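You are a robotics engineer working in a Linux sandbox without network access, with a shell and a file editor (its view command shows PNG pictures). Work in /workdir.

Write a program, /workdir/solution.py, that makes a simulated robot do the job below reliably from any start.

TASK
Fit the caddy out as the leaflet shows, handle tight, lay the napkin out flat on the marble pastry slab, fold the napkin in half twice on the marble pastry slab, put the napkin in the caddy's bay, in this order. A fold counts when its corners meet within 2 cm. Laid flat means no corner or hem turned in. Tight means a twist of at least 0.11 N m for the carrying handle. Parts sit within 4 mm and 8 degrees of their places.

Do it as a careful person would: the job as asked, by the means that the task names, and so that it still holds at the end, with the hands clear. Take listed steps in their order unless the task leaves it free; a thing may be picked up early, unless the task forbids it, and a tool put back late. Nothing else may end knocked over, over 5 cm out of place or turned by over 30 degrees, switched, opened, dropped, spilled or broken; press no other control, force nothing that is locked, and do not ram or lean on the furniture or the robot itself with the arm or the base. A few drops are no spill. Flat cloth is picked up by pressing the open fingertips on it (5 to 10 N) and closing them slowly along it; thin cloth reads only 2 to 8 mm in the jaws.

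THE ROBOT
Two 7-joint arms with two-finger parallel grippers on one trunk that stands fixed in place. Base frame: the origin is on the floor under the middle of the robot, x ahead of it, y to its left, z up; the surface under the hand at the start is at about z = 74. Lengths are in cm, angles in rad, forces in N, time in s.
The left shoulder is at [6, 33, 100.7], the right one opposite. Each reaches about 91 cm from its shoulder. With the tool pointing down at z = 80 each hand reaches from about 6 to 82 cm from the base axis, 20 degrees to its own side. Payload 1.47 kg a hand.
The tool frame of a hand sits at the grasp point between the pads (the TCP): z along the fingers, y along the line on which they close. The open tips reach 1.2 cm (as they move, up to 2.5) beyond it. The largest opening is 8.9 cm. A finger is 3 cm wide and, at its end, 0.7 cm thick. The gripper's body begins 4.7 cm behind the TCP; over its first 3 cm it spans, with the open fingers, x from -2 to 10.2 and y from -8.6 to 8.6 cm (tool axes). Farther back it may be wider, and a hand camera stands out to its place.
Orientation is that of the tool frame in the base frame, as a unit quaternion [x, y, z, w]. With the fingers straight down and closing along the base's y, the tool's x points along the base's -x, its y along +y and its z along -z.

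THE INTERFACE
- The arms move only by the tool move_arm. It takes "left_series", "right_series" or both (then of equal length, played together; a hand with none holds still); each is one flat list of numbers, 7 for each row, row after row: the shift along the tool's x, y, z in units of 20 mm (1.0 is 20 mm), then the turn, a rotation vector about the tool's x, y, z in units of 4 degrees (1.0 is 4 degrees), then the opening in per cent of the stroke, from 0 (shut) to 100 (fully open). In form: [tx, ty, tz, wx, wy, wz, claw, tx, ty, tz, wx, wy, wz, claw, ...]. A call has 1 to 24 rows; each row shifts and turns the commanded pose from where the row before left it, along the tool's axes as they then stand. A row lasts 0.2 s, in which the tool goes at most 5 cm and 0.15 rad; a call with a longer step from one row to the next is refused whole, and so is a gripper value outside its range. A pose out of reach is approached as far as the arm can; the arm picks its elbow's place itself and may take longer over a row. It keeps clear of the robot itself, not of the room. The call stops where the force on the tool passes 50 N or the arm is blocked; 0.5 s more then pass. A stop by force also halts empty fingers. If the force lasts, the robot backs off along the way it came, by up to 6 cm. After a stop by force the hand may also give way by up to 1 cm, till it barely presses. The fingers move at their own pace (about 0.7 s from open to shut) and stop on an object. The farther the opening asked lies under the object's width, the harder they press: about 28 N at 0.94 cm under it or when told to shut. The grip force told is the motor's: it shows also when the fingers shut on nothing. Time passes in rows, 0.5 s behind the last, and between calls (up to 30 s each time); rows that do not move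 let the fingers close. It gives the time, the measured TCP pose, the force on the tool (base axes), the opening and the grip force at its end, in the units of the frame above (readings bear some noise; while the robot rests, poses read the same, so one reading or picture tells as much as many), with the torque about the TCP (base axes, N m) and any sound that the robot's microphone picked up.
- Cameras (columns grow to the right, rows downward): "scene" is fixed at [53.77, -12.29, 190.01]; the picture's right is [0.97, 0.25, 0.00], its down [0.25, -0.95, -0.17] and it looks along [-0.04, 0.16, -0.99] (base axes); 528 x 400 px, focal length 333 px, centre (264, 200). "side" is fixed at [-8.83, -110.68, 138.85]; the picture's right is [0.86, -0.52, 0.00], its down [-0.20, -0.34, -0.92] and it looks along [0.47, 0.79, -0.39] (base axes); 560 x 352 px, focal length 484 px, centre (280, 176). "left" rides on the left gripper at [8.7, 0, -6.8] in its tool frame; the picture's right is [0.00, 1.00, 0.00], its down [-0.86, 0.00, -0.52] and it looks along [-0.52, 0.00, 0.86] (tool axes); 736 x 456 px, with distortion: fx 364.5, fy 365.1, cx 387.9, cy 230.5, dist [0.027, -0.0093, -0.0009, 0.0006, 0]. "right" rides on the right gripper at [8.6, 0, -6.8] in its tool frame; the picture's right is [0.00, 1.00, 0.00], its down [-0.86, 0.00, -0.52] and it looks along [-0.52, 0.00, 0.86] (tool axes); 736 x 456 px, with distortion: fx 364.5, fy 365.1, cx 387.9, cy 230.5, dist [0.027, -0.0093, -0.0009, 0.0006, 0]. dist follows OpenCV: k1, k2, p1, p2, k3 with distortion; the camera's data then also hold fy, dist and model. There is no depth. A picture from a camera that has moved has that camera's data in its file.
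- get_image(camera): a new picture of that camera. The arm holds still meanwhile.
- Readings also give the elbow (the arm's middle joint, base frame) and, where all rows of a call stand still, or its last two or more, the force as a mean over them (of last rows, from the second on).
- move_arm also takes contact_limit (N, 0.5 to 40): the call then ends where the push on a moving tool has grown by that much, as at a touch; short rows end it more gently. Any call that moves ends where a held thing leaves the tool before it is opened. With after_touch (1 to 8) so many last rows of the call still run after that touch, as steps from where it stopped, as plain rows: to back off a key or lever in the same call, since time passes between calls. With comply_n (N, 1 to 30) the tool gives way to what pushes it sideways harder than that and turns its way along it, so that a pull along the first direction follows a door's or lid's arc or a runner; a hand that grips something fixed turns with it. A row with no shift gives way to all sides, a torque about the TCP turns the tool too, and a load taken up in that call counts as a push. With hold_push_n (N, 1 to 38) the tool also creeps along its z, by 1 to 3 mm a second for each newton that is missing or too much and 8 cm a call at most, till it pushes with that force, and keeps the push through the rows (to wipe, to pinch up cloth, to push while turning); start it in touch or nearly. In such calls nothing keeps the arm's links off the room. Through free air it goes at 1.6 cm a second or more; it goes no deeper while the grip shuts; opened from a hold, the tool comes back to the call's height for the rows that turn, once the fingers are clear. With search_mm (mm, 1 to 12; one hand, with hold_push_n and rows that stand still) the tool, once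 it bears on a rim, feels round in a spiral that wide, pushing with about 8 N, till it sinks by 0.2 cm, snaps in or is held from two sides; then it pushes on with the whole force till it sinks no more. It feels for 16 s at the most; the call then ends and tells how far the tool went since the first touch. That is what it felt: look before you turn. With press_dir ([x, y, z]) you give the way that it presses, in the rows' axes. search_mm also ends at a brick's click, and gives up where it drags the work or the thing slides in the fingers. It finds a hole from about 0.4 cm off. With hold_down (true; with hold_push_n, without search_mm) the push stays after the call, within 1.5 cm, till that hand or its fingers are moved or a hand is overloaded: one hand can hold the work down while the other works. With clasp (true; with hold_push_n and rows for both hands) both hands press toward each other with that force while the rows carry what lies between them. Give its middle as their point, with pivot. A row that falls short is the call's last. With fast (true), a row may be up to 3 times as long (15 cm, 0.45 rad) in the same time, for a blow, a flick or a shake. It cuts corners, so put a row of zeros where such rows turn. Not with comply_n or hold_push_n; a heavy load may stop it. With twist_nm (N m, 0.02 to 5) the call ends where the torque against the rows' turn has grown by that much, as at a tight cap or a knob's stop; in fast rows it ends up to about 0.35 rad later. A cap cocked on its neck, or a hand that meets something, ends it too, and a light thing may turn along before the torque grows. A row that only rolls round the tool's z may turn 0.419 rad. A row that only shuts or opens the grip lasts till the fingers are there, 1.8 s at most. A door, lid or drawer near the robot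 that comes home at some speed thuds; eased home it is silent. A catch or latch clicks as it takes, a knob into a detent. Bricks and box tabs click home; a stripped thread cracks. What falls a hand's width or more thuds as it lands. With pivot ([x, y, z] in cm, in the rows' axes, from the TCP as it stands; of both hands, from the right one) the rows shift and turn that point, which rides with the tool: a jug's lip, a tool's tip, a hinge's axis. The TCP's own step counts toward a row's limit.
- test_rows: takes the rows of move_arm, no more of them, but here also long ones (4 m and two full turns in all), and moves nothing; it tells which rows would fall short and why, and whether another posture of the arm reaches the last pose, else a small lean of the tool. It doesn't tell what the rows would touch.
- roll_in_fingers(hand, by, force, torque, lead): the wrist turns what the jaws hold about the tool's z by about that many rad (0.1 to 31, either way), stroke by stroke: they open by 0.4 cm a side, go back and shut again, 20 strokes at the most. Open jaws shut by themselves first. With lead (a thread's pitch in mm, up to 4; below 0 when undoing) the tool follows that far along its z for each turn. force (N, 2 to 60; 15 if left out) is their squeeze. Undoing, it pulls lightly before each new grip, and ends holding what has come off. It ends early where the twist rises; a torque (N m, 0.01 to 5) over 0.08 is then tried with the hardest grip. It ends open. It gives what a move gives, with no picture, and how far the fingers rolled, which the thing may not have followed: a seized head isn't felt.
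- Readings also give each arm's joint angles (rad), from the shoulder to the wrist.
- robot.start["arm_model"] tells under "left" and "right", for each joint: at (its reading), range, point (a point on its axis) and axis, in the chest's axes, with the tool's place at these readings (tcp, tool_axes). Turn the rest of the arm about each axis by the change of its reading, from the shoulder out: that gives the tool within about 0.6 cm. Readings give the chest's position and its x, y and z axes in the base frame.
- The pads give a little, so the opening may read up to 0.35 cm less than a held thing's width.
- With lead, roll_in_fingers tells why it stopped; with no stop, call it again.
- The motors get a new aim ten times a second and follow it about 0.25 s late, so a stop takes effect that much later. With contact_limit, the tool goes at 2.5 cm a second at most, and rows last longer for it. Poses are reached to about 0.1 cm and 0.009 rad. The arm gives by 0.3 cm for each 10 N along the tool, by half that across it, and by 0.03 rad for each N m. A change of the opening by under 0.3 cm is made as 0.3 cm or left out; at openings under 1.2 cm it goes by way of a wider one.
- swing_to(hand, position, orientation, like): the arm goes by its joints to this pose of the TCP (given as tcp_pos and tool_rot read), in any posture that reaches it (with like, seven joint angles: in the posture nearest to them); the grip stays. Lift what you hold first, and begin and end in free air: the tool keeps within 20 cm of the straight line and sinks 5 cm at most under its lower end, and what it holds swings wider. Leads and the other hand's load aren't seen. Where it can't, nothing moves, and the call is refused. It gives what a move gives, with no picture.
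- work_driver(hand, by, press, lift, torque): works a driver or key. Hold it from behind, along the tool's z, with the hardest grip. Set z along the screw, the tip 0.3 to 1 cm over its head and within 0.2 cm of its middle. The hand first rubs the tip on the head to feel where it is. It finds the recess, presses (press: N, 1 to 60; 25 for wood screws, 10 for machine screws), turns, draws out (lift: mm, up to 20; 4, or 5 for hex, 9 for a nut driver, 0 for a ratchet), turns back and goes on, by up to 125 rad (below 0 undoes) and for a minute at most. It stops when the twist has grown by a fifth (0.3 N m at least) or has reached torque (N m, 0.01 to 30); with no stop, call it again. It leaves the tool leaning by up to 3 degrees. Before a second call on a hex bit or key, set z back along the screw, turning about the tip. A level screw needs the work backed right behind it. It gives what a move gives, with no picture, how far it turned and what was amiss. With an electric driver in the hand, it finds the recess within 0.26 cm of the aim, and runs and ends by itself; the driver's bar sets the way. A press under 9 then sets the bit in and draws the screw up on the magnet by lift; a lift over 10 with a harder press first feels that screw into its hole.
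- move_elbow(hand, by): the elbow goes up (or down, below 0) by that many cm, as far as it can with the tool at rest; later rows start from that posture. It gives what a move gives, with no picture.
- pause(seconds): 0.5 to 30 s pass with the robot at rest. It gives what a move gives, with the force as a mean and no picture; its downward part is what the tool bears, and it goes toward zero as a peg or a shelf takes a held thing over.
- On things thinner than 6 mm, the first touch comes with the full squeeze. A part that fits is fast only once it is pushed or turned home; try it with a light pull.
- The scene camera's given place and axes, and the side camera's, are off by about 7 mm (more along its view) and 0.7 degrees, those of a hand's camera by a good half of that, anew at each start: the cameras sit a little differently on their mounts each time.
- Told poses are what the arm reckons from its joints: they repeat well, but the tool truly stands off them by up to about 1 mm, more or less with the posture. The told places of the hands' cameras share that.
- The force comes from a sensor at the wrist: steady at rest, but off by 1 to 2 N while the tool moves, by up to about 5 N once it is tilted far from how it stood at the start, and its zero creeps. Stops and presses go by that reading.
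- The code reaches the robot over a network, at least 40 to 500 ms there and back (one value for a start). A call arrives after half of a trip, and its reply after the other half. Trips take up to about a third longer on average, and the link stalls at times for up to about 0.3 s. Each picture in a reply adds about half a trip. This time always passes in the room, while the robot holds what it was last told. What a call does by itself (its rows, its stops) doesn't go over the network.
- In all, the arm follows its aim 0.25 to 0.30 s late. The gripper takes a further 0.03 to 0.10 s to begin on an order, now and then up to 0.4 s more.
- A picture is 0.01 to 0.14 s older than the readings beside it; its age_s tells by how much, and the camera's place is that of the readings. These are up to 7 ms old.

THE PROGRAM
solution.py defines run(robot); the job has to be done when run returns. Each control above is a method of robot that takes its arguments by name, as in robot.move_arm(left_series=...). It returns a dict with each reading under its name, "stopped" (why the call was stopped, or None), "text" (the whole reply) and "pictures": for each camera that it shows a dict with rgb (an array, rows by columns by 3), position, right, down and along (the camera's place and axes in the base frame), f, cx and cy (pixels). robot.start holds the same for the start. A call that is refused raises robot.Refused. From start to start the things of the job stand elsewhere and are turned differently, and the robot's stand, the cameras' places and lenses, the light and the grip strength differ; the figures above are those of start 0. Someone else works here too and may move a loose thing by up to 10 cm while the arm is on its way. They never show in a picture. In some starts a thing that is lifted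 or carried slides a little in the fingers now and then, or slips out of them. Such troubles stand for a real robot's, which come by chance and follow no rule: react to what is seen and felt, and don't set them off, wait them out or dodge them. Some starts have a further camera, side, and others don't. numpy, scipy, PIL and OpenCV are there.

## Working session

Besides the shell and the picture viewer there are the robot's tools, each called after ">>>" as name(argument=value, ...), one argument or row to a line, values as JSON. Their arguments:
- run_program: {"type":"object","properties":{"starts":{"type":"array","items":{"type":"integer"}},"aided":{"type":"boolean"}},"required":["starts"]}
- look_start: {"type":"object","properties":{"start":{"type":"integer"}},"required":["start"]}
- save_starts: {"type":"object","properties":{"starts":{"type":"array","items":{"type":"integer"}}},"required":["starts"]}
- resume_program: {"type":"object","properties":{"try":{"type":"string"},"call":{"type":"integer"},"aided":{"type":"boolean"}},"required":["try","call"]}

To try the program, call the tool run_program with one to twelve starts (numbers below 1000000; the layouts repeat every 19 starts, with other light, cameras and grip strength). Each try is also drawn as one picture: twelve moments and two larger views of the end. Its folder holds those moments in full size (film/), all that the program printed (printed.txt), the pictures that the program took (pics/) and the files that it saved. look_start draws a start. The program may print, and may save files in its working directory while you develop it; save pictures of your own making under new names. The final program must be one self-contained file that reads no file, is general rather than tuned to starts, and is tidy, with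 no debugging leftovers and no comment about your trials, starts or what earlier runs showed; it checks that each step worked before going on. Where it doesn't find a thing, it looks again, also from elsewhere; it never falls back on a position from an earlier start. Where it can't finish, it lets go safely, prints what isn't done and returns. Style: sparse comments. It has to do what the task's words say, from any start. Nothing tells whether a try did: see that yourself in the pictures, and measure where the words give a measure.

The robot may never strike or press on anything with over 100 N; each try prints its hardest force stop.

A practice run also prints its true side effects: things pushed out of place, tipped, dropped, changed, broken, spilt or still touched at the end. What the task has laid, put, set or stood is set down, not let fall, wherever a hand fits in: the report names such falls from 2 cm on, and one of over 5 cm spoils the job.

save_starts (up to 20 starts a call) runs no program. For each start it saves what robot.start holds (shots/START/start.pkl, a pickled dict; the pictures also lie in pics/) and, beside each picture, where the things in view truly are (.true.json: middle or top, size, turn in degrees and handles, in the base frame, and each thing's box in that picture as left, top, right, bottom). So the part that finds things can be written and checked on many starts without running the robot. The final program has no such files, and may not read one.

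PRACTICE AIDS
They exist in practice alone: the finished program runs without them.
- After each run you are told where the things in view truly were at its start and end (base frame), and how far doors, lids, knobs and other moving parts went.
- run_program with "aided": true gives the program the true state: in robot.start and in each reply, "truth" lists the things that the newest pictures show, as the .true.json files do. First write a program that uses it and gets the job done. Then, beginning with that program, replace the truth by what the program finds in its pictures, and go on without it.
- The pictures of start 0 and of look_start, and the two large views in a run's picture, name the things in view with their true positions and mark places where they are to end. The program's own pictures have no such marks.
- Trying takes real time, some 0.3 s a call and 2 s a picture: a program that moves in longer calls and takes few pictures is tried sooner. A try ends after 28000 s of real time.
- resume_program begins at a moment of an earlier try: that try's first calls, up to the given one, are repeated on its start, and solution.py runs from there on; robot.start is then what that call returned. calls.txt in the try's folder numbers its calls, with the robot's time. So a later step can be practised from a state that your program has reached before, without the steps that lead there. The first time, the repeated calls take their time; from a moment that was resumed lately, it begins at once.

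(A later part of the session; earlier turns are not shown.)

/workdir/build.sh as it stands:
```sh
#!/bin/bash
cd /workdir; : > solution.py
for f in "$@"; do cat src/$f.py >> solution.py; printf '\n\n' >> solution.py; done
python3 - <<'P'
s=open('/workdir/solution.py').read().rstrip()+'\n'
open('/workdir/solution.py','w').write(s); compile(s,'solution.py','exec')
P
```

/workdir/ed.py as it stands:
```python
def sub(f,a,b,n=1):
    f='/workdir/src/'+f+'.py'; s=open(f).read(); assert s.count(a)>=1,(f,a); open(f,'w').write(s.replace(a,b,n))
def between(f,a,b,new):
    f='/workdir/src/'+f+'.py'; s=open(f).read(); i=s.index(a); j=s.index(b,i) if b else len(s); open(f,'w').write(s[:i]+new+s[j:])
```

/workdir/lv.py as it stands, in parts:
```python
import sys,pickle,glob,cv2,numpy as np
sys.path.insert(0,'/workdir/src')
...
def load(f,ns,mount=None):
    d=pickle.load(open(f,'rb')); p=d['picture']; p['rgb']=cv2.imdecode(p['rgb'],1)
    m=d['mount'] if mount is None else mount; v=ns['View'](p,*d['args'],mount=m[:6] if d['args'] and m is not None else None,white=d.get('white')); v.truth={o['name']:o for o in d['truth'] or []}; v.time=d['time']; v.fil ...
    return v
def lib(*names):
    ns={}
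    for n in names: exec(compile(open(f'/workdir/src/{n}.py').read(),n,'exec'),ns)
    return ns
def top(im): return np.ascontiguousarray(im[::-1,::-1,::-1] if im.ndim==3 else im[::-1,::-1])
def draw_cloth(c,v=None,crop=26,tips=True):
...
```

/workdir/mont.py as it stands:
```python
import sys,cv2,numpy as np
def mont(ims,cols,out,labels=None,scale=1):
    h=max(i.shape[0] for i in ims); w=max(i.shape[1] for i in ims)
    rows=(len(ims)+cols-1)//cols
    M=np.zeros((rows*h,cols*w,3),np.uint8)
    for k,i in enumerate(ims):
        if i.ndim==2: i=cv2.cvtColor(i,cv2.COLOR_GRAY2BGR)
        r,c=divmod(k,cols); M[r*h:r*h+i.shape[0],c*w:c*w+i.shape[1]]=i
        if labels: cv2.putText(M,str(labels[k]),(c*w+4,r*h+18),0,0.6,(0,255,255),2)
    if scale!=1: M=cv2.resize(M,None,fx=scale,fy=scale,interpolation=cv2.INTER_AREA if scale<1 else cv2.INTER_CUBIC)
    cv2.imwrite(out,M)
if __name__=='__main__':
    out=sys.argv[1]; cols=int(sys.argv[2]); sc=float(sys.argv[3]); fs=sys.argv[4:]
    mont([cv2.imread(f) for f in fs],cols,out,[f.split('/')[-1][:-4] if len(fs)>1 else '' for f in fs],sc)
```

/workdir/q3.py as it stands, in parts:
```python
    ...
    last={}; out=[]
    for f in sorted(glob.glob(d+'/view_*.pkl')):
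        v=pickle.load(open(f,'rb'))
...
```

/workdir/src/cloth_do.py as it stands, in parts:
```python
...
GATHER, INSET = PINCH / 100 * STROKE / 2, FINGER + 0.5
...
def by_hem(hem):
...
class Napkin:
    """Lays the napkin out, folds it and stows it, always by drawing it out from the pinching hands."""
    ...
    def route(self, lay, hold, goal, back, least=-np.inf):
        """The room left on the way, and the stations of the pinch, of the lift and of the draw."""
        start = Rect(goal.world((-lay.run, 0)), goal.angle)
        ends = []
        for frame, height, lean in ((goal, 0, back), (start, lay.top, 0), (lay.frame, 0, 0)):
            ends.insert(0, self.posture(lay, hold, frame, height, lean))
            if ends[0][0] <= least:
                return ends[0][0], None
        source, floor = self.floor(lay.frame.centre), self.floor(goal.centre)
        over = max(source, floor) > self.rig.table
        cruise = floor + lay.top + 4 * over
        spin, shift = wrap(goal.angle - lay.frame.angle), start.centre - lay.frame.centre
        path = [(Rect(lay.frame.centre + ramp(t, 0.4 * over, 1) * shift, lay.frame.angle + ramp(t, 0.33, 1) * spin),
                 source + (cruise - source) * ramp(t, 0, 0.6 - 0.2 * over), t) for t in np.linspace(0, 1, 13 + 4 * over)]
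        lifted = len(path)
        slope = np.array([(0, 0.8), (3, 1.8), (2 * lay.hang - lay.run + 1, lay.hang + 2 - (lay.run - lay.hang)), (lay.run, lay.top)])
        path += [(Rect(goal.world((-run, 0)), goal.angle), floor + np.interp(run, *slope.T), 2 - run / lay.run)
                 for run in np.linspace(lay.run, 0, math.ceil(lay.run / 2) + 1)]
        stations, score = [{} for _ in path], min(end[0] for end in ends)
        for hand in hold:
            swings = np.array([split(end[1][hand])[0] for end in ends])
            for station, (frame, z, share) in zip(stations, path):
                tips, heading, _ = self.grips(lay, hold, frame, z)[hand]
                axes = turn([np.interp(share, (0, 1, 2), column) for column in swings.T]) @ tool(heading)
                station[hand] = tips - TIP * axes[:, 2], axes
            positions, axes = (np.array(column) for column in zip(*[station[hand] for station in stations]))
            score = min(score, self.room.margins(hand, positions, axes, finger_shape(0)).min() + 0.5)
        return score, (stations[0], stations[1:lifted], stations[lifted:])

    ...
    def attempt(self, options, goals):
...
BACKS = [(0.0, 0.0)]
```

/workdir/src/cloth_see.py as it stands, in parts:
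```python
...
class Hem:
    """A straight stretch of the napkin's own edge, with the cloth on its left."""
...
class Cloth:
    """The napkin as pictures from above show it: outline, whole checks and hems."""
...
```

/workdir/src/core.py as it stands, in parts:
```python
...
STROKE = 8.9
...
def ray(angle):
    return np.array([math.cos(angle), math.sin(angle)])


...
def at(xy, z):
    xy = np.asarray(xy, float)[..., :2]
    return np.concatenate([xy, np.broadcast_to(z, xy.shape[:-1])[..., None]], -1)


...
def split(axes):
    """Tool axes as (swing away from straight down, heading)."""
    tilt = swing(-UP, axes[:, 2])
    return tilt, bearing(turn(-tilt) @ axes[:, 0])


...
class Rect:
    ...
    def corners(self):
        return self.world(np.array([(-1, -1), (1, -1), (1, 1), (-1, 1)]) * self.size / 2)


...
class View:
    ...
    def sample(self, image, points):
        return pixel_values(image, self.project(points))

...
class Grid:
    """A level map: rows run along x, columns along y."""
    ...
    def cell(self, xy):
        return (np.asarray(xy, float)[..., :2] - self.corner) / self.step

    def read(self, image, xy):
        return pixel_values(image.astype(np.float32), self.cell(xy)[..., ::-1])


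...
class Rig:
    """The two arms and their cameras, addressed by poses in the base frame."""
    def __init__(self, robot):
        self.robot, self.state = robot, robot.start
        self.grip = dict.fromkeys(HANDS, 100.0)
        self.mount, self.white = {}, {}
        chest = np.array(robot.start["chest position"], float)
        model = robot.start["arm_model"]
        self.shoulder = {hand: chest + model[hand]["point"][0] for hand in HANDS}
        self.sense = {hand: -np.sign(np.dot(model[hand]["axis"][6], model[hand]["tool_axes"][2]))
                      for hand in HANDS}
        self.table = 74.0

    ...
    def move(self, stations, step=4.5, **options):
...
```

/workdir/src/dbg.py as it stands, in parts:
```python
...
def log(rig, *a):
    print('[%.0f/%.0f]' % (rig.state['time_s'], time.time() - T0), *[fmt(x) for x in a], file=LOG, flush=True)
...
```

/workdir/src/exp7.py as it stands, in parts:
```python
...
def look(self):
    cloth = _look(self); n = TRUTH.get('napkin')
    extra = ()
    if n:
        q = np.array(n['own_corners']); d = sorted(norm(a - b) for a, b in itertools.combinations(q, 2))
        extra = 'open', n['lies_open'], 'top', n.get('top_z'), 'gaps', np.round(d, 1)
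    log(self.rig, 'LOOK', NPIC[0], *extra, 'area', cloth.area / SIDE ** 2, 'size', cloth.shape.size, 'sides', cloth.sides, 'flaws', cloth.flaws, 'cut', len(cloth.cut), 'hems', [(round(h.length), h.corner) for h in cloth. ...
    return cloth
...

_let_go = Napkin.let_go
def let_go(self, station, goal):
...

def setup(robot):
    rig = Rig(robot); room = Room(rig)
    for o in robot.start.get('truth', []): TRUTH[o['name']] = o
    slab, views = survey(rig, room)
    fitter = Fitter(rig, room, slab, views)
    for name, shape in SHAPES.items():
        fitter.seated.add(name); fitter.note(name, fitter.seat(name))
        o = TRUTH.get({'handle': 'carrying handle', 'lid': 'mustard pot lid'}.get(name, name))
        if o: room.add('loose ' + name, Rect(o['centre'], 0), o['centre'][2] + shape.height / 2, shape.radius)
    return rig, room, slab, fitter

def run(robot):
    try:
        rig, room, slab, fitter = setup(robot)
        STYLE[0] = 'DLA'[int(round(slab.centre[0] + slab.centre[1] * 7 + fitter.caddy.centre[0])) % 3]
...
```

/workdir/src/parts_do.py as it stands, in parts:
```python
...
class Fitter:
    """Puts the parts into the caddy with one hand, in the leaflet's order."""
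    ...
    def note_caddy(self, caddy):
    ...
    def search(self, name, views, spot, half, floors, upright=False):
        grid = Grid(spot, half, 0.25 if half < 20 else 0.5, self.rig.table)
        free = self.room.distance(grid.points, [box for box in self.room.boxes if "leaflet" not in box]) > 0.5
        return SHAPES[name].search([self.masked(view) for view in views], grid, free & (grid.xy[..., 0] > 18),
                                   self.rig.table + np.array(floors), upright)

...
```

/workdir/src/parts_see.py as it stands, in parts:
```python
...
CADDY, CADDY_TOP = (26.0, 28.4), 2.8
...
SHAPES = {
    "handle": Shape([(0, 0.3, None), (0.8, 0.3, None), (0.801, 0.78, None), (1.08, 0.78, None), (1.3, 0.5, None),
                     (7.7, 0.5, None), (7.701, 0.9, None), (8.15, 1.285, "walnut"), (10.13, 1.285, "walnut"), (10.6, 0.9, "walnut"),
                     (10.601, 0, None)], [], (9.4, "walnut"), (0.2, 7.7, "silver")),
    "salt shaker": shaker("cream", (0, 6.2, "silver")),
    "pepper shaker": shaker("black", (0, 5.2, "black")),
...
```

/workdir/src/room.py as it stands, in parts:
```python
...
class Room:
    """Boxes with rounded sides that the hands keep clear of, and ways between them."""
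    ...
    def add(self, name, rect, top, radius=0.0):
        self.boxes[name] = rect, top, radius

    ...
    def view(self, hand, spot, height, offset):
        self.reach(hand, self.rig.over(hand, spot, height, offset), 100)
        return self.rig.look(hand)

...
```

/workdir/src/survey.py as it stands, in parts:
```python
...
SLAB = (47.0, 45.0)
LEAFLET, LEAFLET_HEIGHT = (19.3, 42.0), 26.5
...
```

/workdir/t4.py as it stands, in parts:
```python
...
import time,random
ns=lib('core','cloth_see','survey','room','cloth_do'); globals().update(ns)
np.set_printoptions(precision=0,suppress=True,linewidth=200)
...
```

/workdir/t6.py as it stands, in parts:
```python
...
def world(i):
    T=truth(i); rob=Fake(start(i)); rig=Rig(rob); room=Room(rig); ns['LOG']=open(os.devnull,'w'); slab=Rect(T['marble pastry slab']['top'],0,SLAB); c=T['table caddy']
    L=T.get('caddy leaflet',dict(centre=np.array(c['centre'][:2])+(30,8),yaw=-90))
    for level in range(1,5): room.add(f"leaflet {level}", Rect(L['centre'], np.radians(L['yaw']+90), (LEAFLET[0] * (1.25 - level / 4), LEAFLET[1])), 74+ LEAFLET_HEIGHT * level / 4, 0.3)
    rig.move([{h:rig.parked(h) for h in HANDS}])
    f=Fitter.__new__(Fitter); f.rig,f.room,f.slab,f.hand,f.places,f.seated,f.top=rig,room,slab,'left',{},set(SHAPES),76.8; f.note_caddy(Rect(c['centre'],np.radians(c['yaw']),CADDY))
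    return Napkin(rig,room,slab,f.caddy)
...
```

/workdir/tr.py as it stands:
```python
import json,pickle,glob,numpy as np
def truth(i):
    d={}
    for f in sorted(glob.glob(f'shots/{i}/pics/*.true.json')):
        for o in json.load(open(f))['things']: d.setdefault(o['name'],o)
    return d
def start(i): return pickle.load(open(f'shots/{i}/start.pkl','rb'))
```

```bash
cd /workdir && cat > c10.py <<'EOF'
from lv import *
import re
from tr import truth
ns=lib('core','survey','cloth_see'); globals().update(ns)
run=sys.argv[1]; N=int(sys.argv[2]); ims=[];lab=[]
for s in map(int,sys.argv[3:]):
    txt=open(f'runs/{run}_start{s}/log.txt').read(); parts=txt.split('LOOK ')[1:]; row=[]; slab=Rect(truth(s%19)['marble pastry slab']['top'],0,SLAB)
    for p in parts:
        k=int(p.split()[0]); m=re.search(r'LAY (\w+) \[(\S+), (\S+)\] (\S+) (\S+)',p); o=re.search(r'open (\S+)',p)
        if m and 'pinch' not in p: continue
        vs=[load(f'runs/{run}_start{s}/view_{k:03d}_right.pkl',ns)]
        if os.path.exists(f:=f'runs/{run}_start{s}/view_{k-1:03d}_right.pkl') and vs[0].time-(w:=load(f,ns)).time<8: vs.insert(0,w)
        v=vs[-1]; c=Cloth(vs,v.truth['napkin']['centre'] if 'napkin' in v.truth else slab.centre,74.2,slab)
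        if m:
            fr=Rect((float(m[2]),float(m[3])),np.radians(float(m[4])))
            for q in fr.world([(0,float(m[5])/2),(0,-float(m[5])/2)]): cv2.circle(c.rgb,tuple(int(round(t)) for t in c.grid.cell(q)[::-1]),9,(0,255,255),2)
        W=1800//N; row.append((cv2.resize(draw_cloth(c,v,crop=25,tips=False),(W,W),interpolation=cv2.INTER_AREA),f"{s} {o and o[1]} {m[1] if m else ''}{'' if 'laid' in p or not m else ' X'}"))
    while len(row)%N: row.append((row[-1][0]*0,''))
    ims+=[r[0] for r in row]; lab+=[r[1] for r in row]
mont(ims,N,'/tmp/a.png',lab)
EOF
sed -i 's/^import sys,pickle/import os,sys,pickle/' lv.py; python c10.py 012 9 57 58 60 61 64 65 66 72; grep "LOOK\|pinch\|release\|laid" runs/012_start57/log.txt | tail -22 | cut -c1-260;  grep "LOOK\|release" runs/012_start60/log.txt | cut -c1-260
```

```text
[204/491] LOOK 13 open 0.93 top 77.3 gaps [28.9, 32.1, 32.3, 33.0, 44.5, 44.7] area 0.95 size [32.62, 31.59] sides [32.65, 32.28, 29.5, 32.39] flaws [2.12, 1.97] cut 0 hems [[33, [1.0, 1.0]], [33, [1.0, 1.0]], [24, [1.0, 0.0]], [27, [1.0, 0.0]], [14, [1.0, 0.0
[226/536] pinch right [0.18, -0.04, 0.1] 0.2 [-0.35, -0.21, 7.08] left [0.13, 0.03, 0.22] 0.24 [0.84, 0.48, 7.21]
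[238/575] laid [0.2, 0.24] [0.0, 0.01]
[238/575] release A
[252/597] LOOK 14 open 0.97 top 75.7 gaps [31.5, 32.3, 32.8, 32.8, 44.8, 46.8] area 0.99 size [33.02, 32.74] sides [30.88, 32.51, 32.15, 33.38] flaws [1.53, 1.37] cut 0 hems [[28, [1.0, 0.0]], [31, [0.0, 0.5]], [33, [1.0, 1.0]], [33, [0.5, 1.0]]]
[274/620] LOOK 15 open 0.97 top 75.7 gaps [31.5, 32.3, 32.8, 32.8, 44.8, 46.8] area 0.99 size [33.01, 32.76] sides [31.0, 32.38, 32.27, 33.38] flaws [1.65, 1.46] cut 0 hems [[28, [1.0, 0.0]], [33, [1.0, 1.0]], [31, [0.0, 0.5]], [33, [0.5, 1.0]]]
[302/666] pinch right [0.16, 0.07, 0.11] 0.2 [0.25, -1.07, 7.14] left [0.11, -0.08, 0.08] 0.84 [-0.43, 0.03, 7.05]
[314/709] laid [0.2, 0.16] [0.01, 0.12]
[314/709] release A
[331/735] LOOK 16 open 0.98 top 75.7 gaps [30.6, 32.0, 32.4, 32.8, 45.1, 45.3] area 1.0 size [32.87, 33.07] sides [32.52, 31.88, 32.51, 31.63] flaws [1.04, 0.96] cut 0 hems [[32, [1.0, 1.0]], [33, [1.0, 0.5]], [29, [0.0, 1.0]], [32, [0.5, 0.0]]]
[360/792] pinch left [0.21, -0.24, 0.39] 0.2 [-0.05, 0.22, 7.26] right [0.1, 0.02, 0.42] 0.2 [0.3, -0.51, 7.18]
[368/830] laid [0.2, 0.2] [0.37, 0.12]
[368/830] release A
[384/866] LOOK 17 open 0.52 top 74.9 gaps [0.5, 0.7, 32.4, 32.8, 33.1, 33.5] area 0.51 size [16.56, 33.6] sides [33.32, 15.61, 33.17, 16.55] flaws [0.65, 0.72] cut 0 hems [[17, [1.0, 1.0]], [34, [1.0, 0.5]], [34, [1.0, 1.0]], [16, [0.5, 1.0]]]
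[413/952] pinch right [0.09, 0.03, 0.49] 0.24 [-0.56, -0.49, 6.95] left [0.22, -0.34, 0.4] 0.28 [1.57, 0.0, 6.96]
[421/1014] laid [0.24, 0.28] [0.24, 0.24]
[421/1014] release A
[436/1044] LOOK 18 open 0.28 top 77.2 gaps [0.3, 4.1, 4.4, 4.8, 5.9, 6.1] area 0.29 size [18.75, 16.96] sides [16.5, 16.31, 17.37, 16.53] flaws [2.36, 2.65] cut 0 hems [[17, [1.0, 1.0]], [17, [1.0, 0.5]], [10, [0.0, 1.0]], [3, [0.5, 0.0]]]
[456/1103] pinch right [0.22, 0.17, 0.34] 0.88 [0.81, 0.21, 7.2] left [0.21, -0.17, 0.48] 0.44 [1.29, 0.43, 7.22]
[468/1177] laid [0.44, 0.4] [0.12, 0.24]
[468/1177] release A
[480/1208] LOOK 19 open 0.29 top 79.3 gaps [0.4, 2.1, 8.5, 8.8, 10.2, 10.5] area 0.26 size [17.97, 15.77] sides [14.59, 21.2, 12.86, 14.51] flaws [3.39, 4.29] cut 0 hems [[14, [0.0, 1.0]], [5, [1.0, 0.0]], [13, [0.5, 0.0]], [8, [0.0, 0.5]]]
[50/82] LOOK 10 open 0.26 top 80.0 gaps [11.3, 13.8, 16.6, 17.3, 19.7, 22.3] area 0.26 size [21.13, 13.02] sides [11.74, 21.91, 15.71, 18.41] flaws [3.48, 1.32] cut 0 hems []
[80/199] release D
[88/212] LOOK 11 open 0.48 top 78.3 gaps [7.7, 14.4, 15.5, 28.9, 29.1, 43.0] area 0.48 size [16.26, 36.1] sides [41.51, 1.62, 36.16, 10.65] flaws [5.19, 7.02] cut 0 hems [[15, [1.0, 0.0]], [15, [0.0, 1.0]]]
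[122/309] release D
[134/326] LOOK 12 open 0.59 top 78.3 gaps [18.3, 21.9, 23.4, 24.2, 25.2, 39.8] area 0.58 size [29.67, 21.88] sides [18.44, 28.88, 21.59, 27.87] flaws [3.41, 4.31] cut 0 hems [[26, [1.0, 0.0]], [7, [0.0, 1.0]]]
[165/402] release D
[176/417] LOOK 13 open 0.91 top 76.7 gaps [25.6, 30.9, 31.2, 32.2, 39.0, 45.4] area 0.93 size [32.37, 31.64] sides [30.52, 32.66, 30.51, 28.67] flaws [3.09, 3.29] cut 0 hems [[29, [0.0, 1.0]], [28, [1.0, 0.0]], [31, [1.0, 0.0]], [25, [1.0, 0.0]], [26, [0.0, 1.
[209/484] release D
[221/501] LOOK 14 open 0.95 top 75.9 gaps [29.6, 31.0, 31.5, 33.1, 44.0, 44.6] area 0.97 size [32.69, 32.73] sides [32.25, 30.13, 32.13, 30.63] flaws [2.2, 1.87] cut 0 hems [[31, [0.5, 0.5]], [33, [0.5, 0.5]], [28, [0.0, 0.5]], [22, [0.5, 0.0]]]
[249/561] release D
[264/582] LOOK 16 open 0.97 top 75.6 gaps [30.1, 32.2, 32.7, 33.4, 45.2, 45.5] area 0.99 size [33.05, 32.32] sides [31.05, 32.45, 32.04, 32.15] flaws [0.83, 0.86] cut 0 hems [[33, [0.5, 1.0]], [32, [1.0, 1.0]], [32, [1.0, 0.5]], [33, [1.0, 1.0]]]
[298/662] release D
[310/680] LOOK 17 open 0.98 top 75.8 gaps [31.0, 32.2, 32.6, 33.3, 45.2, 46.1] area 1.0 size [33.21, 32.69] sides [31.22, 32.49, 31.99, 32.81] flaws [0.78, 1.11] cut 0 hems [[33, [0.5, 1.0]], [32, [1.0, 1.0]], [33, [1.0, 0.5]], [33, [1.0, 1.0]]]
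[339/748] release D
[350/768] LOOK 18 open 0.98 top 75.7 gaps [31.0, 32.4, 32.5, 33.4, 45.1, 46.3] area 1.0 size [33.18, 32.62] sides [31.0, 32.87, 31.73, 32.69] flaws [0.83, 1.05] cut 0 hems [[33, [0.5, 0.5]], [32, [0.5, 1.0]], [33, [1.0, 0.5]], [33, [1.0, 1.0]]]
[380/839] release D
[391/858] LOOK 19 open 0.98 top 76.3 gaps [31.1, 31.5, 32.2, 33.4, 44.5, 46.1] area 0.99 size [33.23, 32.64] sides [30.84, 32.21, 31.98, 32.4] flaws [1.2, 1.7] cut 0 hems [[28, [1.0, 0.0]], [31, [0.0, 1.0]], [33, [1.0, 1.0]], [33, [1.0, 1.0]]]
[425/965] release D
```

View /tmp/a.png

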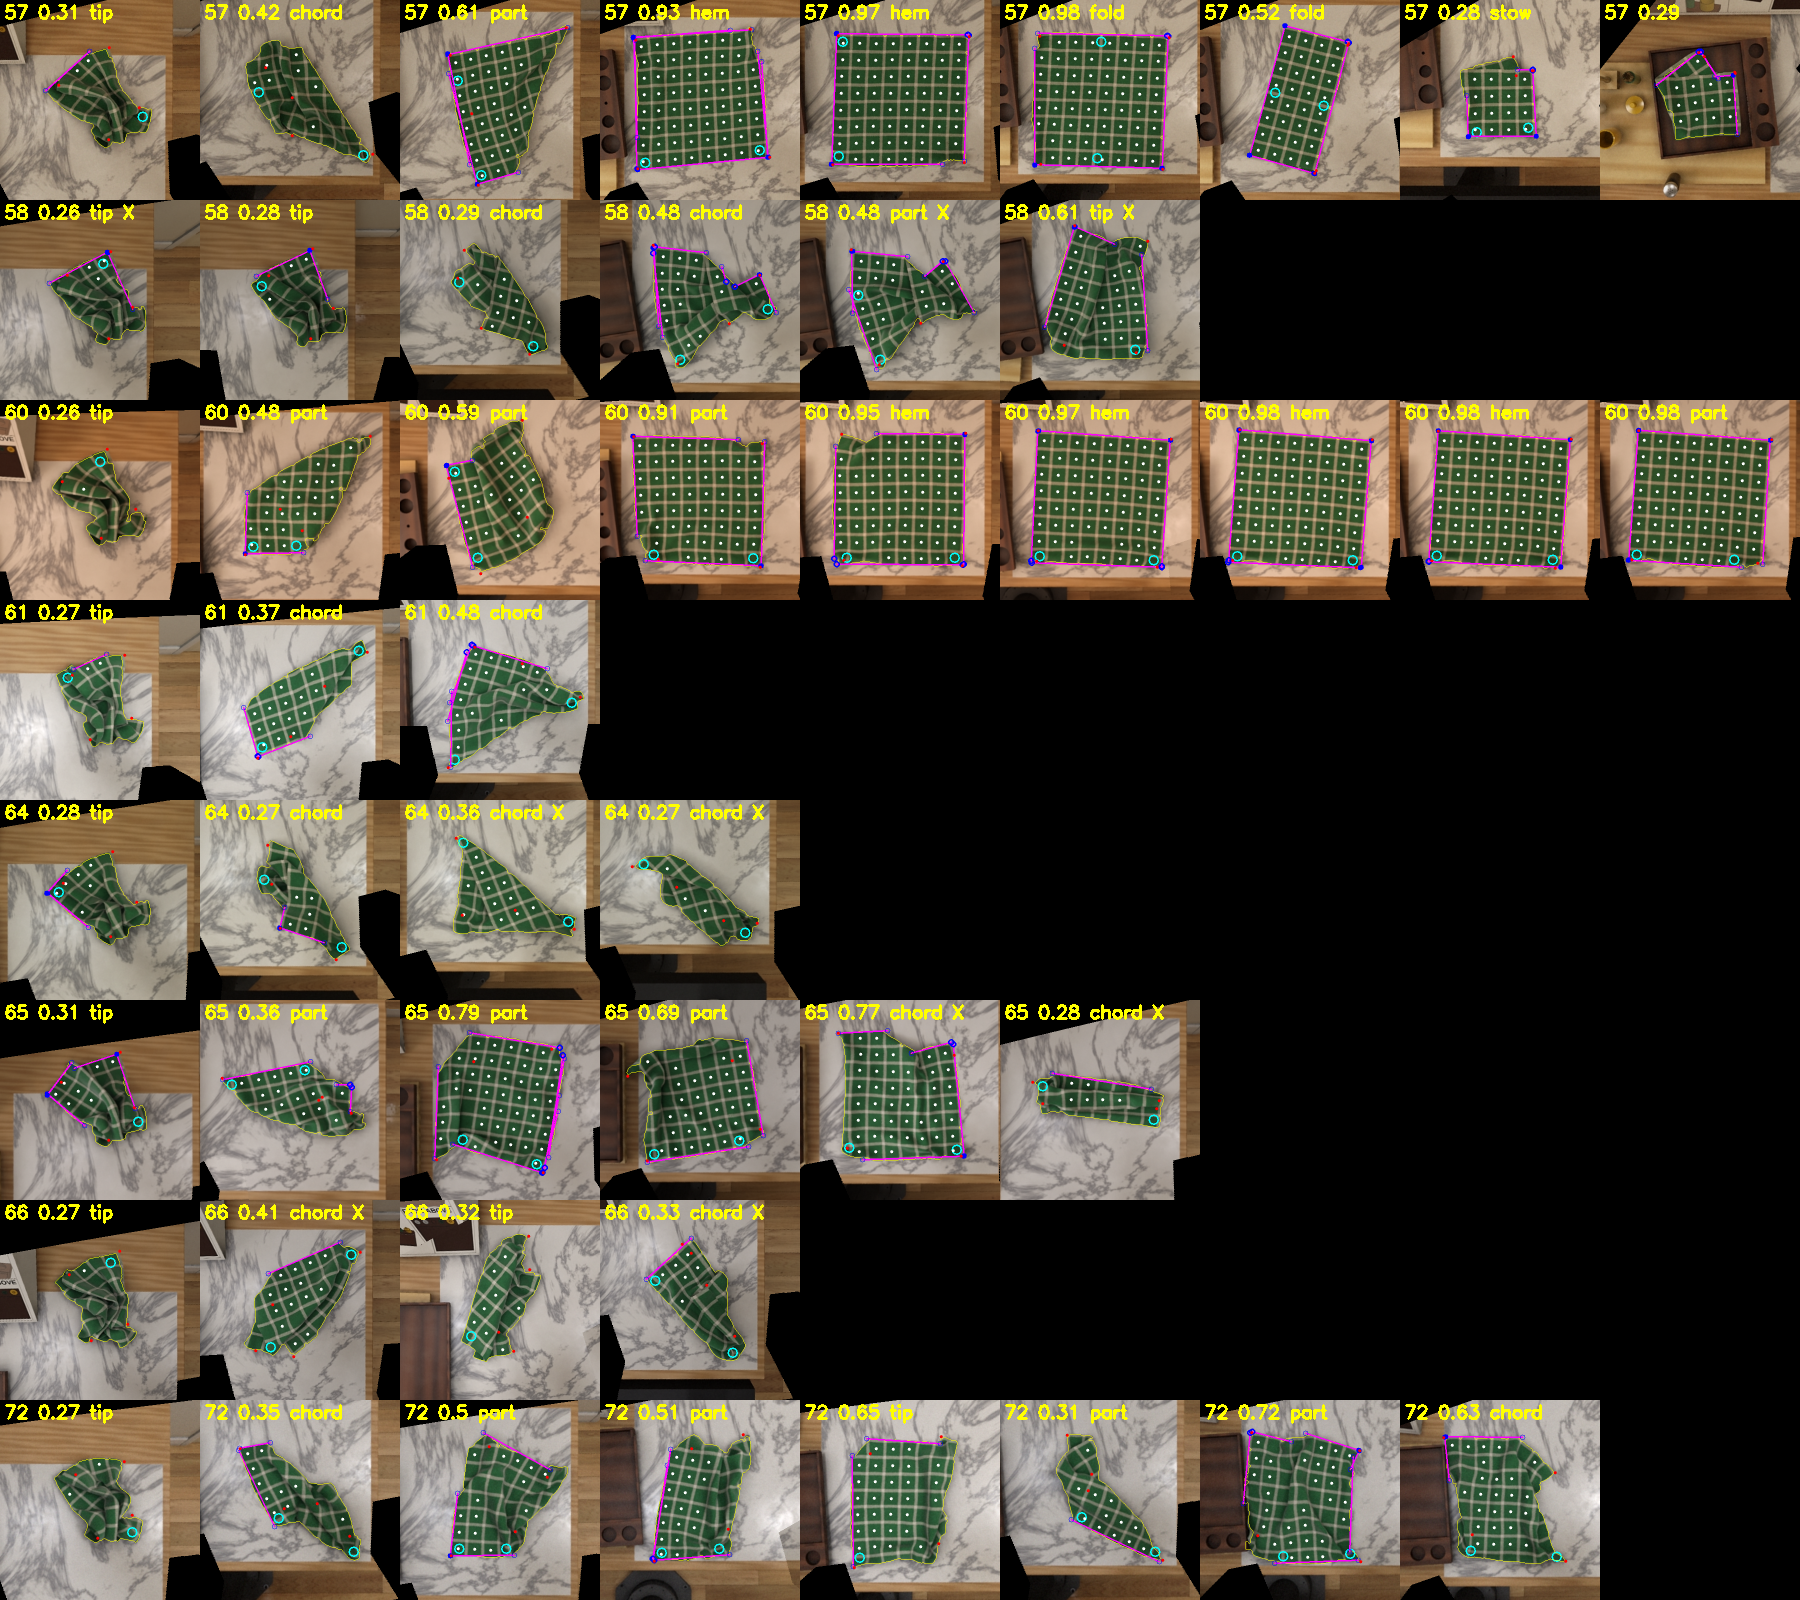

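```bash
cd /workdir && cat > /tmp/d.py <<'EOF'
import sys; sys.path.insert(0,'/workdir')
from lv import *
ns=lib('core','survey','cloth_see'); globals().update(ns)
ims=[]
for k in (16,17,18,19):
    v=load(f'runs/012_start57/view_{k:03d}_right.pkl',ns); n=v.truth['napkin']; print(n)
    g=Grid(n['centre'],19,0.05,74.3 if k<19 else 76); im=v.sample(v.rgb,g.points).copy()
    for q in n['own_corners']: cv2.circle(im,tuple(int(t) for t in g.cell(q)[::-1]),5,(255,0,0),-1)
    ims.append(top(im))
mont(ims,2,'/tmp/a.png')
EOF
python /tmp/d.py; ls runs/012_start57/film | head -30; tail -45 runs/012_start57/calls.txt | cut -c1-200
```

```text
{'name': 'napkin', 'centre': [44.7, -17.3, 74.1], 'corners': [[27.5, -33.1, 74.1], [60.3, -34.7, 74.1], [60.7, -2.3, 75.4], [28.7, -1.6, 75.4]], 'top_z': 75.7, 'own_corners': [[60.3, -34.7, 74.1], [27.5, -33.1, 74.1], [28.7, -2.5, 74.1], [60.7, -2.3, 75.4]], 'lies_open': 0.98}
{'name': 'napkin', 'centre': [49.3, -17.2, 74.1], 'corners': [[30.9, -20.4, 74.2], [63.3, -29.0, 74.1], [67.8, -13.0, 74.1], [35.4, -4.4, 74.3]], 'top_z': 74.9, 'own_corners': [[63.3, -29.0, 74.1], [31.5, -20.8, 74.4], [30.9, -20.4, 74.2], [62.9, -28.7, 74.1]], 'lies_open': 0.52}
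{'name': 'napkin', 'centre': [40.7, -11.6, 74.6], 'corners': [[31.4, -4.4, 74.9], [31.4, -20.8, 75.1], [47.7, -20.1, 74.1], [47.6, -2.5, 75.5]], 'top_z': 77.2, 'own_corners': [[47.7, -20.1, 74.1], [47.7, -19.8, 74.1], [46.5, -15.9, 74.1], [51.2, -15.1, 74.1]], 'lies_open': 0.28}
{'name': 'napkin', 'centre': [49.2, 21.0, 76.2], 'corners': [[39.4, 26.6, 75.9], [41.0, 11.2, 75.7], [56.1, 12.3, 75.7], [54.6, 30.6, 77.9]], 'top_z': 79.3, 'own_corners': [[55.8, 12.1, 75.7], [56.1, 12.3, 75.7], [59.9, 19.9, 75.6], [61.0, 21.2, 76.8]], 'lies_open': 0.29}
00_0s.png
01_21s.png
02_46s.png
03_70s.png
04_96s.png
05_129s.png
06_166s.png
07_210s.png
08_269s.png
09_319s.png
10_401s.png
11_481s.png
123 349.2 s move_arm
124 351.4 s move_arm
125 359.8 s move_arm
126 363.1 s move_arm
127 364.9 s pause
128 368.2 s move_arm
129 369.2 s move_arm
130 371.3 s move_arm
131 372.7 s move_arm
132 376.5 s move_arm
133 380.1 s move_arm
134 383.3 s move_arm
135 384.5 s pause
136 384.7 s get_image
137 396.4 s move_arm
138 401.1 s move_arm
139 403.0 s move_arm
140 404.6 s move_arm
141 413.0 s move_arm
142 416.1 s move_arm
143 417.9 s pause
144 421.1 s move_arm
145 422.1 s move_arm
146 424.1 s move_arm
147 425.6 s move_arm
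148 430.2 s move_arm
149 434.6 s move_arm
150 435.9 s pause
151 436.1 s get_image
152 439.9 s move_arm
153 443.8 s move_arm
154 445.7 s move_arm
155 447.8 s move_arm
156 456.2 s move_arm
157 459.6 s move_arm
158 462.9 s move_arm
159 464.7 s pause
160 467.9 s move_arm
161 468.9 s move_arm
162 470.9 s move_arm
163 472.2 s move_arm
164 475.9 s move_arm
165 478.8 s move_arm
166 480.1 s pause
167 480.3 s get_image
```

View /tmp/a.png

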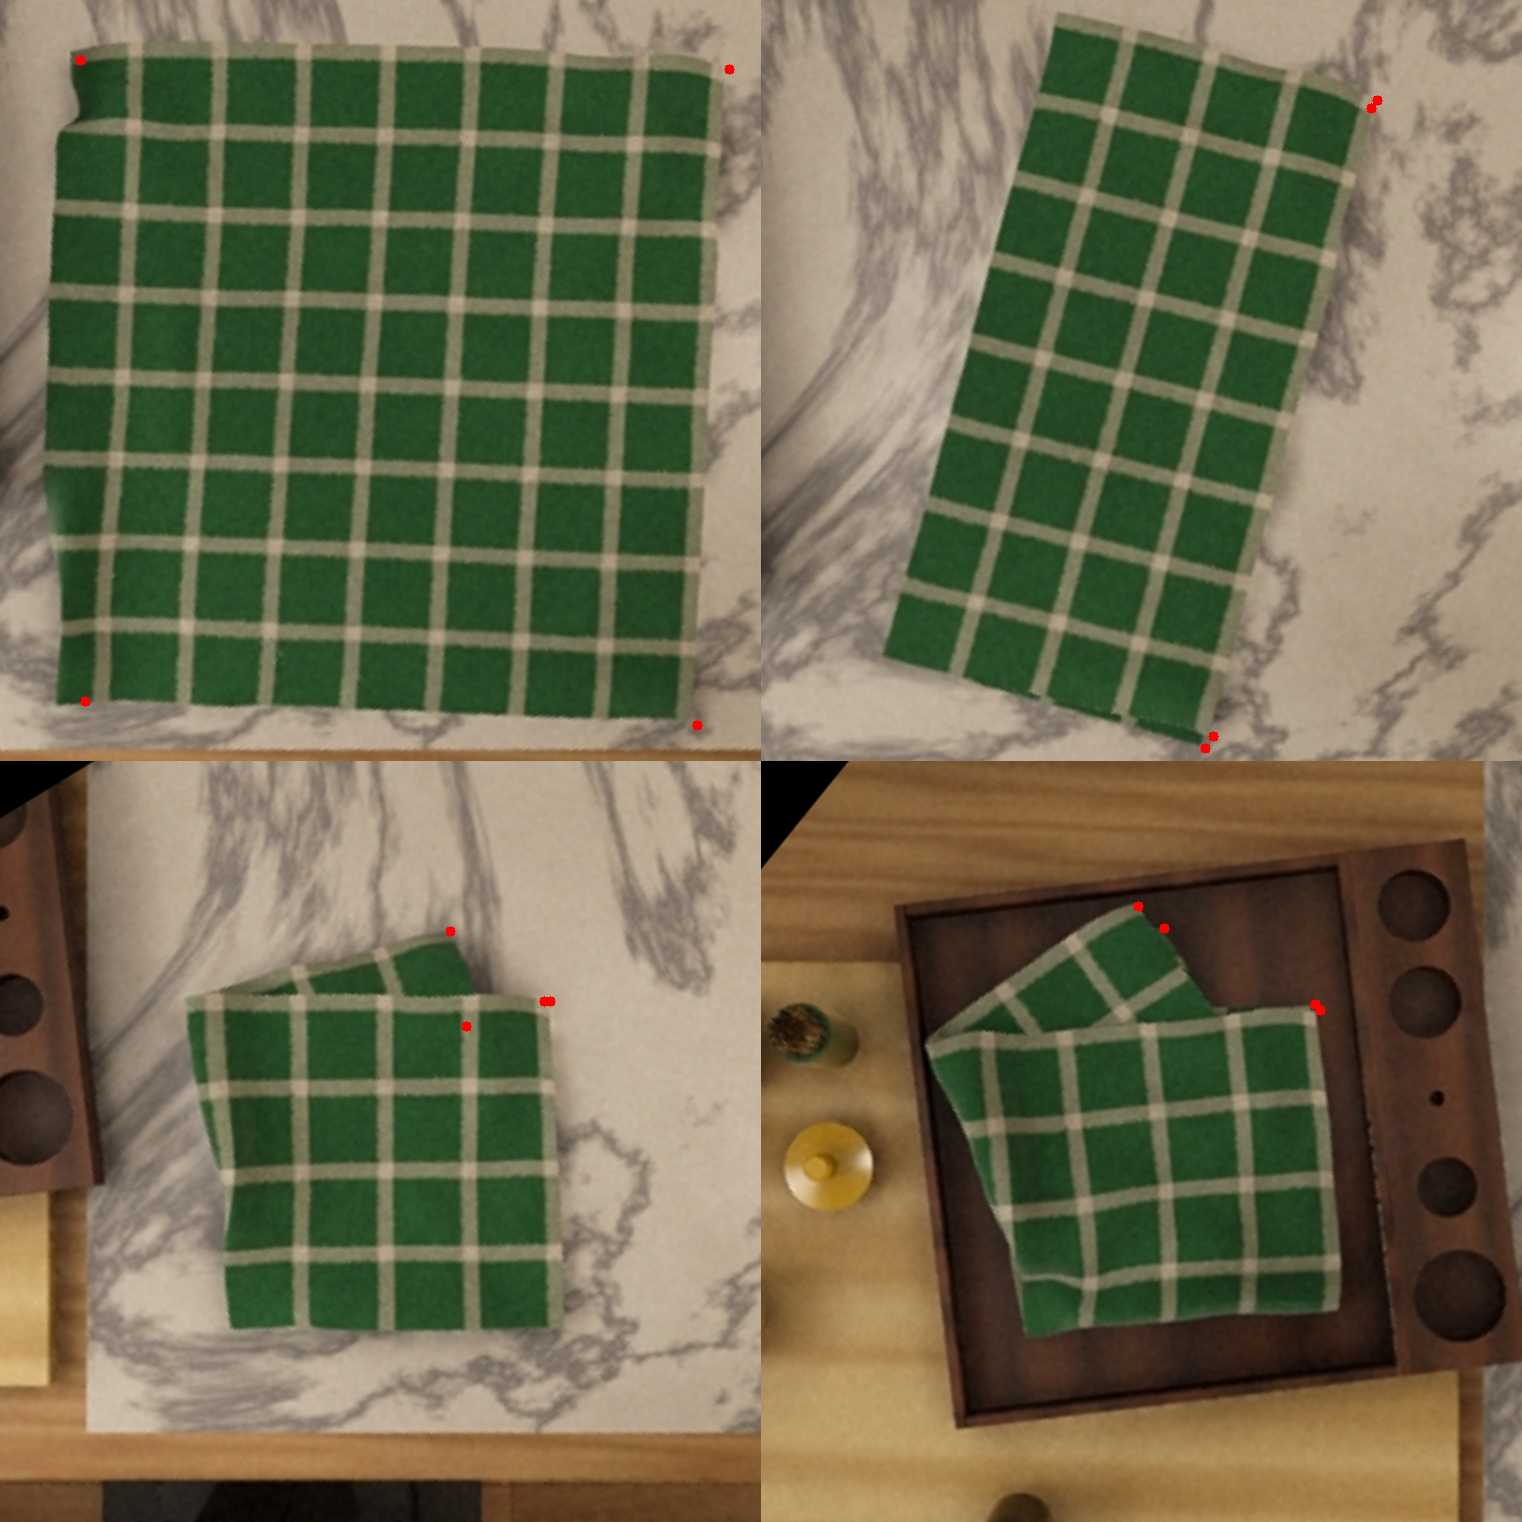

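```bash
cd /workdir
cat > mkres.py <<'EOF'
import sys,pickle,glob,re,base64,numpy as np
from tr import *
run,s=sys.argv[1],int(sys.argv[2]); d=f'runs/{run}_start{s}'
S=dict(mount={},white={}); T={}
for f in sorted(glob.glob(d+'/view_*.pkl')):
    v=pickle.load(open(f,'rb')); cam=f.split('_')[-1][:-4]
    if v['mount'] is not None: S['mount'][cam]=list(map(float,v['mount']))
    if v['white'] is not None: S['white'][cam]=list(map(float,v['white']))
    S['table']=float(v['table'])
    for o in v['truth'] or []: T[o['name']]=o
S['truth']={k:{a:b for a,b in o.items() if a in('centre','top','yaw')} for k,o in T.items()}
st=start(s%19); S['start']={k:st[k] for k in ('chest position','arm_model')}
open('src/res.py','w').write('STATE = '+repr(S)+'''
def setup(robot):
    for k, v in STATE['start'].items(): robot.start.setdefault(k, v)
    rig = Rig(robot); room = Room(rig); T = STATE['truth']
    rig.mount = {k: np.array(v) for k, v in STATE['mount'].items()}; rig.white = {k: np.array(v) for k, v in STATE['white'].items()}; rig.table = STATE['table']
    slab = Rect(T['marble pastry slab']['top'], 0, SLAB); L = T['caddy leaflet']; c = T['table caddy']
    for level in range(1, 5): room.add(f"leaflet {level}", Rect(L['centre'], np.radians(L['yaw'] + 90), (LEAFLET[0] * (1.25 - level / 4), LEAFLET[1])), 74 + LEAFLET_HEIGHT * level / 4, 0.3)
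    f = Fitter.__new__(Fitter); f.rig, f.room, f.slab, f.hand, f.places, f.seated, f.top = rig, room, slab, 'left', {}, set(SHAPES), rig.table + CADDY_TOP
    f.note_caddy(Rect(c['centre'], np.radians(c['yaw']), CADDY))
    for name, shape in SHAPES.items():
        o = T.get({'handle': 'carrying handle', 'lid': 'mustard pot lid'}.get(name, name))
        if o: room.add('loose ' + name, Rect(o['centre'], 0), o['centre'][2] + shape.height / 2, shape.radius)
    return rig, room, slab, f
''')
print(S['mount'],S['table'])
EOF
python mkres.py 012 57; sed -n '112,122p' runs/012_start57/calls.txt
python - <<'EOF'
s=open('/workdir/src/exp7.py').read()
open('/workdir/src/dbgc.py','w').write(s[:s.index('_let_go =')].replace("'gaps', np.round(d, 1)","'gaps', np.round(d, 1), 'z', q[:, 2], 'err', cloth.shape.centre - q.mean(0)[:2]"))
EOF
cat > src/exp8.py <<'EOF'
def set_pinch(p):
    global PINCH, GATHER
    PINCH = p; GATHER = PINCH / 100 * STROKE / 2
V = {}
def let_go(self, station, goal):
    rig = self.rig
    def moved(ahead, up, grip):
        return {hand: (position + at(ahead * ray(goal.angle), up - 0.8), axes, grip) for hand, (position, axes) in station.items()}
    h = V['h']; o = V.get('open', 25)
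    rig.move([moved(0, h, 0), moved(0, h, o) | {"rows": 3}, moved(V.get('on', 1.5), h + 4, o)], step=2)
    if V.get('press'):
        rig.move([moved(0, 4, 0) | {'rows': 3}])
        rig.move([moved(0, 0.0, 0)], step=0.6, contact_limit=2)
        rig.move([moved(0, 5, 0)])
Napkin.let_go = let_go
def run(robot):
    try:
        rig, room, slab, fitter = setup(robot)
        nap = Napkin(rig, room, slab, fitter.caddy); nap.centre = slab.centre
        for v in VARIANTS + [None]:
            cloth = nap.look()
            if V:
                room.view('right', last, 16, (22, 0))
            if v is None: break
            V.clear(); V.update(v); set_pinch(v.get('pinch', 45)); log(rig, 'VARIANT', v)
            BACKS[:] = [(v.get('back', 0), 0)]
            q = cloth.shape.corners(); hs = [Hem(a, b) for a, b in zip(q, np.roll(q, -1, 0))]
            hem = max(hs, key=lambda h: h.inward[0]); hem = Hem(*(hem.ends + (v['c'] - GATHER + 0.3) * hem.inward))
            lay = by_hem(hem); lay.end = v['h']
            goal = Rect(slab.centre + (-15, 0), np.pi)
            nap.attempt([(0, lay)], lambda lay: [(0, goal)]); last = goal.centre
    except Exception:
        print(traceback.format_exc(), file=LOG, flush=True)
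VARIANTS = [dict(c=1.7, h=4, open=45, on=3), dict(c=1.7, h=2, back=0.45, on=3.5), dict(c=0.4, h=2), dict(c=0.4, h=3.5, on=3), dict(c=1.0, h=2, pinch=25), dict(c=1.7, h=2, press=1), dict(c=1.7, h=3.5, back=0.6, on=4, open=45)]
EOF
python - <<'EOF'
import sys; sys.path.insert(0,'/workdir')
from ed import *
sub('cloth_do','slope = np.array([(0, 0.8), (3, 1.8),','end = getattr(lay, "end", 0.8)\n        slope = np.array([(0, end), (3, end + 1),')
EOF
sed -i 's/up - 0.8), axes/up - V["h"]), axes/' src/exp8.py
./build.sh core survey room parts_see parts_do cloth_see cloth_do dbg dbgc res exp8
```

```text
{'right': [0.2564309644541883, -0.06558710085740241, 0.3661531568534772, -0.007938833684099096, -0.003221157110301029, -0.0038185978762039293]} 74.04192222222223
112 315.4 s move_arm
113 317.3 s move_arm
114 318.7 s move_arm
115 322.9 s move_arm
116 326.9 s move_arm
117 330.2 s move_arm
118 331.4 s pause
119 331.7 s get_image
120 339.8 s move_arm
121 343.6 s move_arm
122 347.3 s move_arm
```

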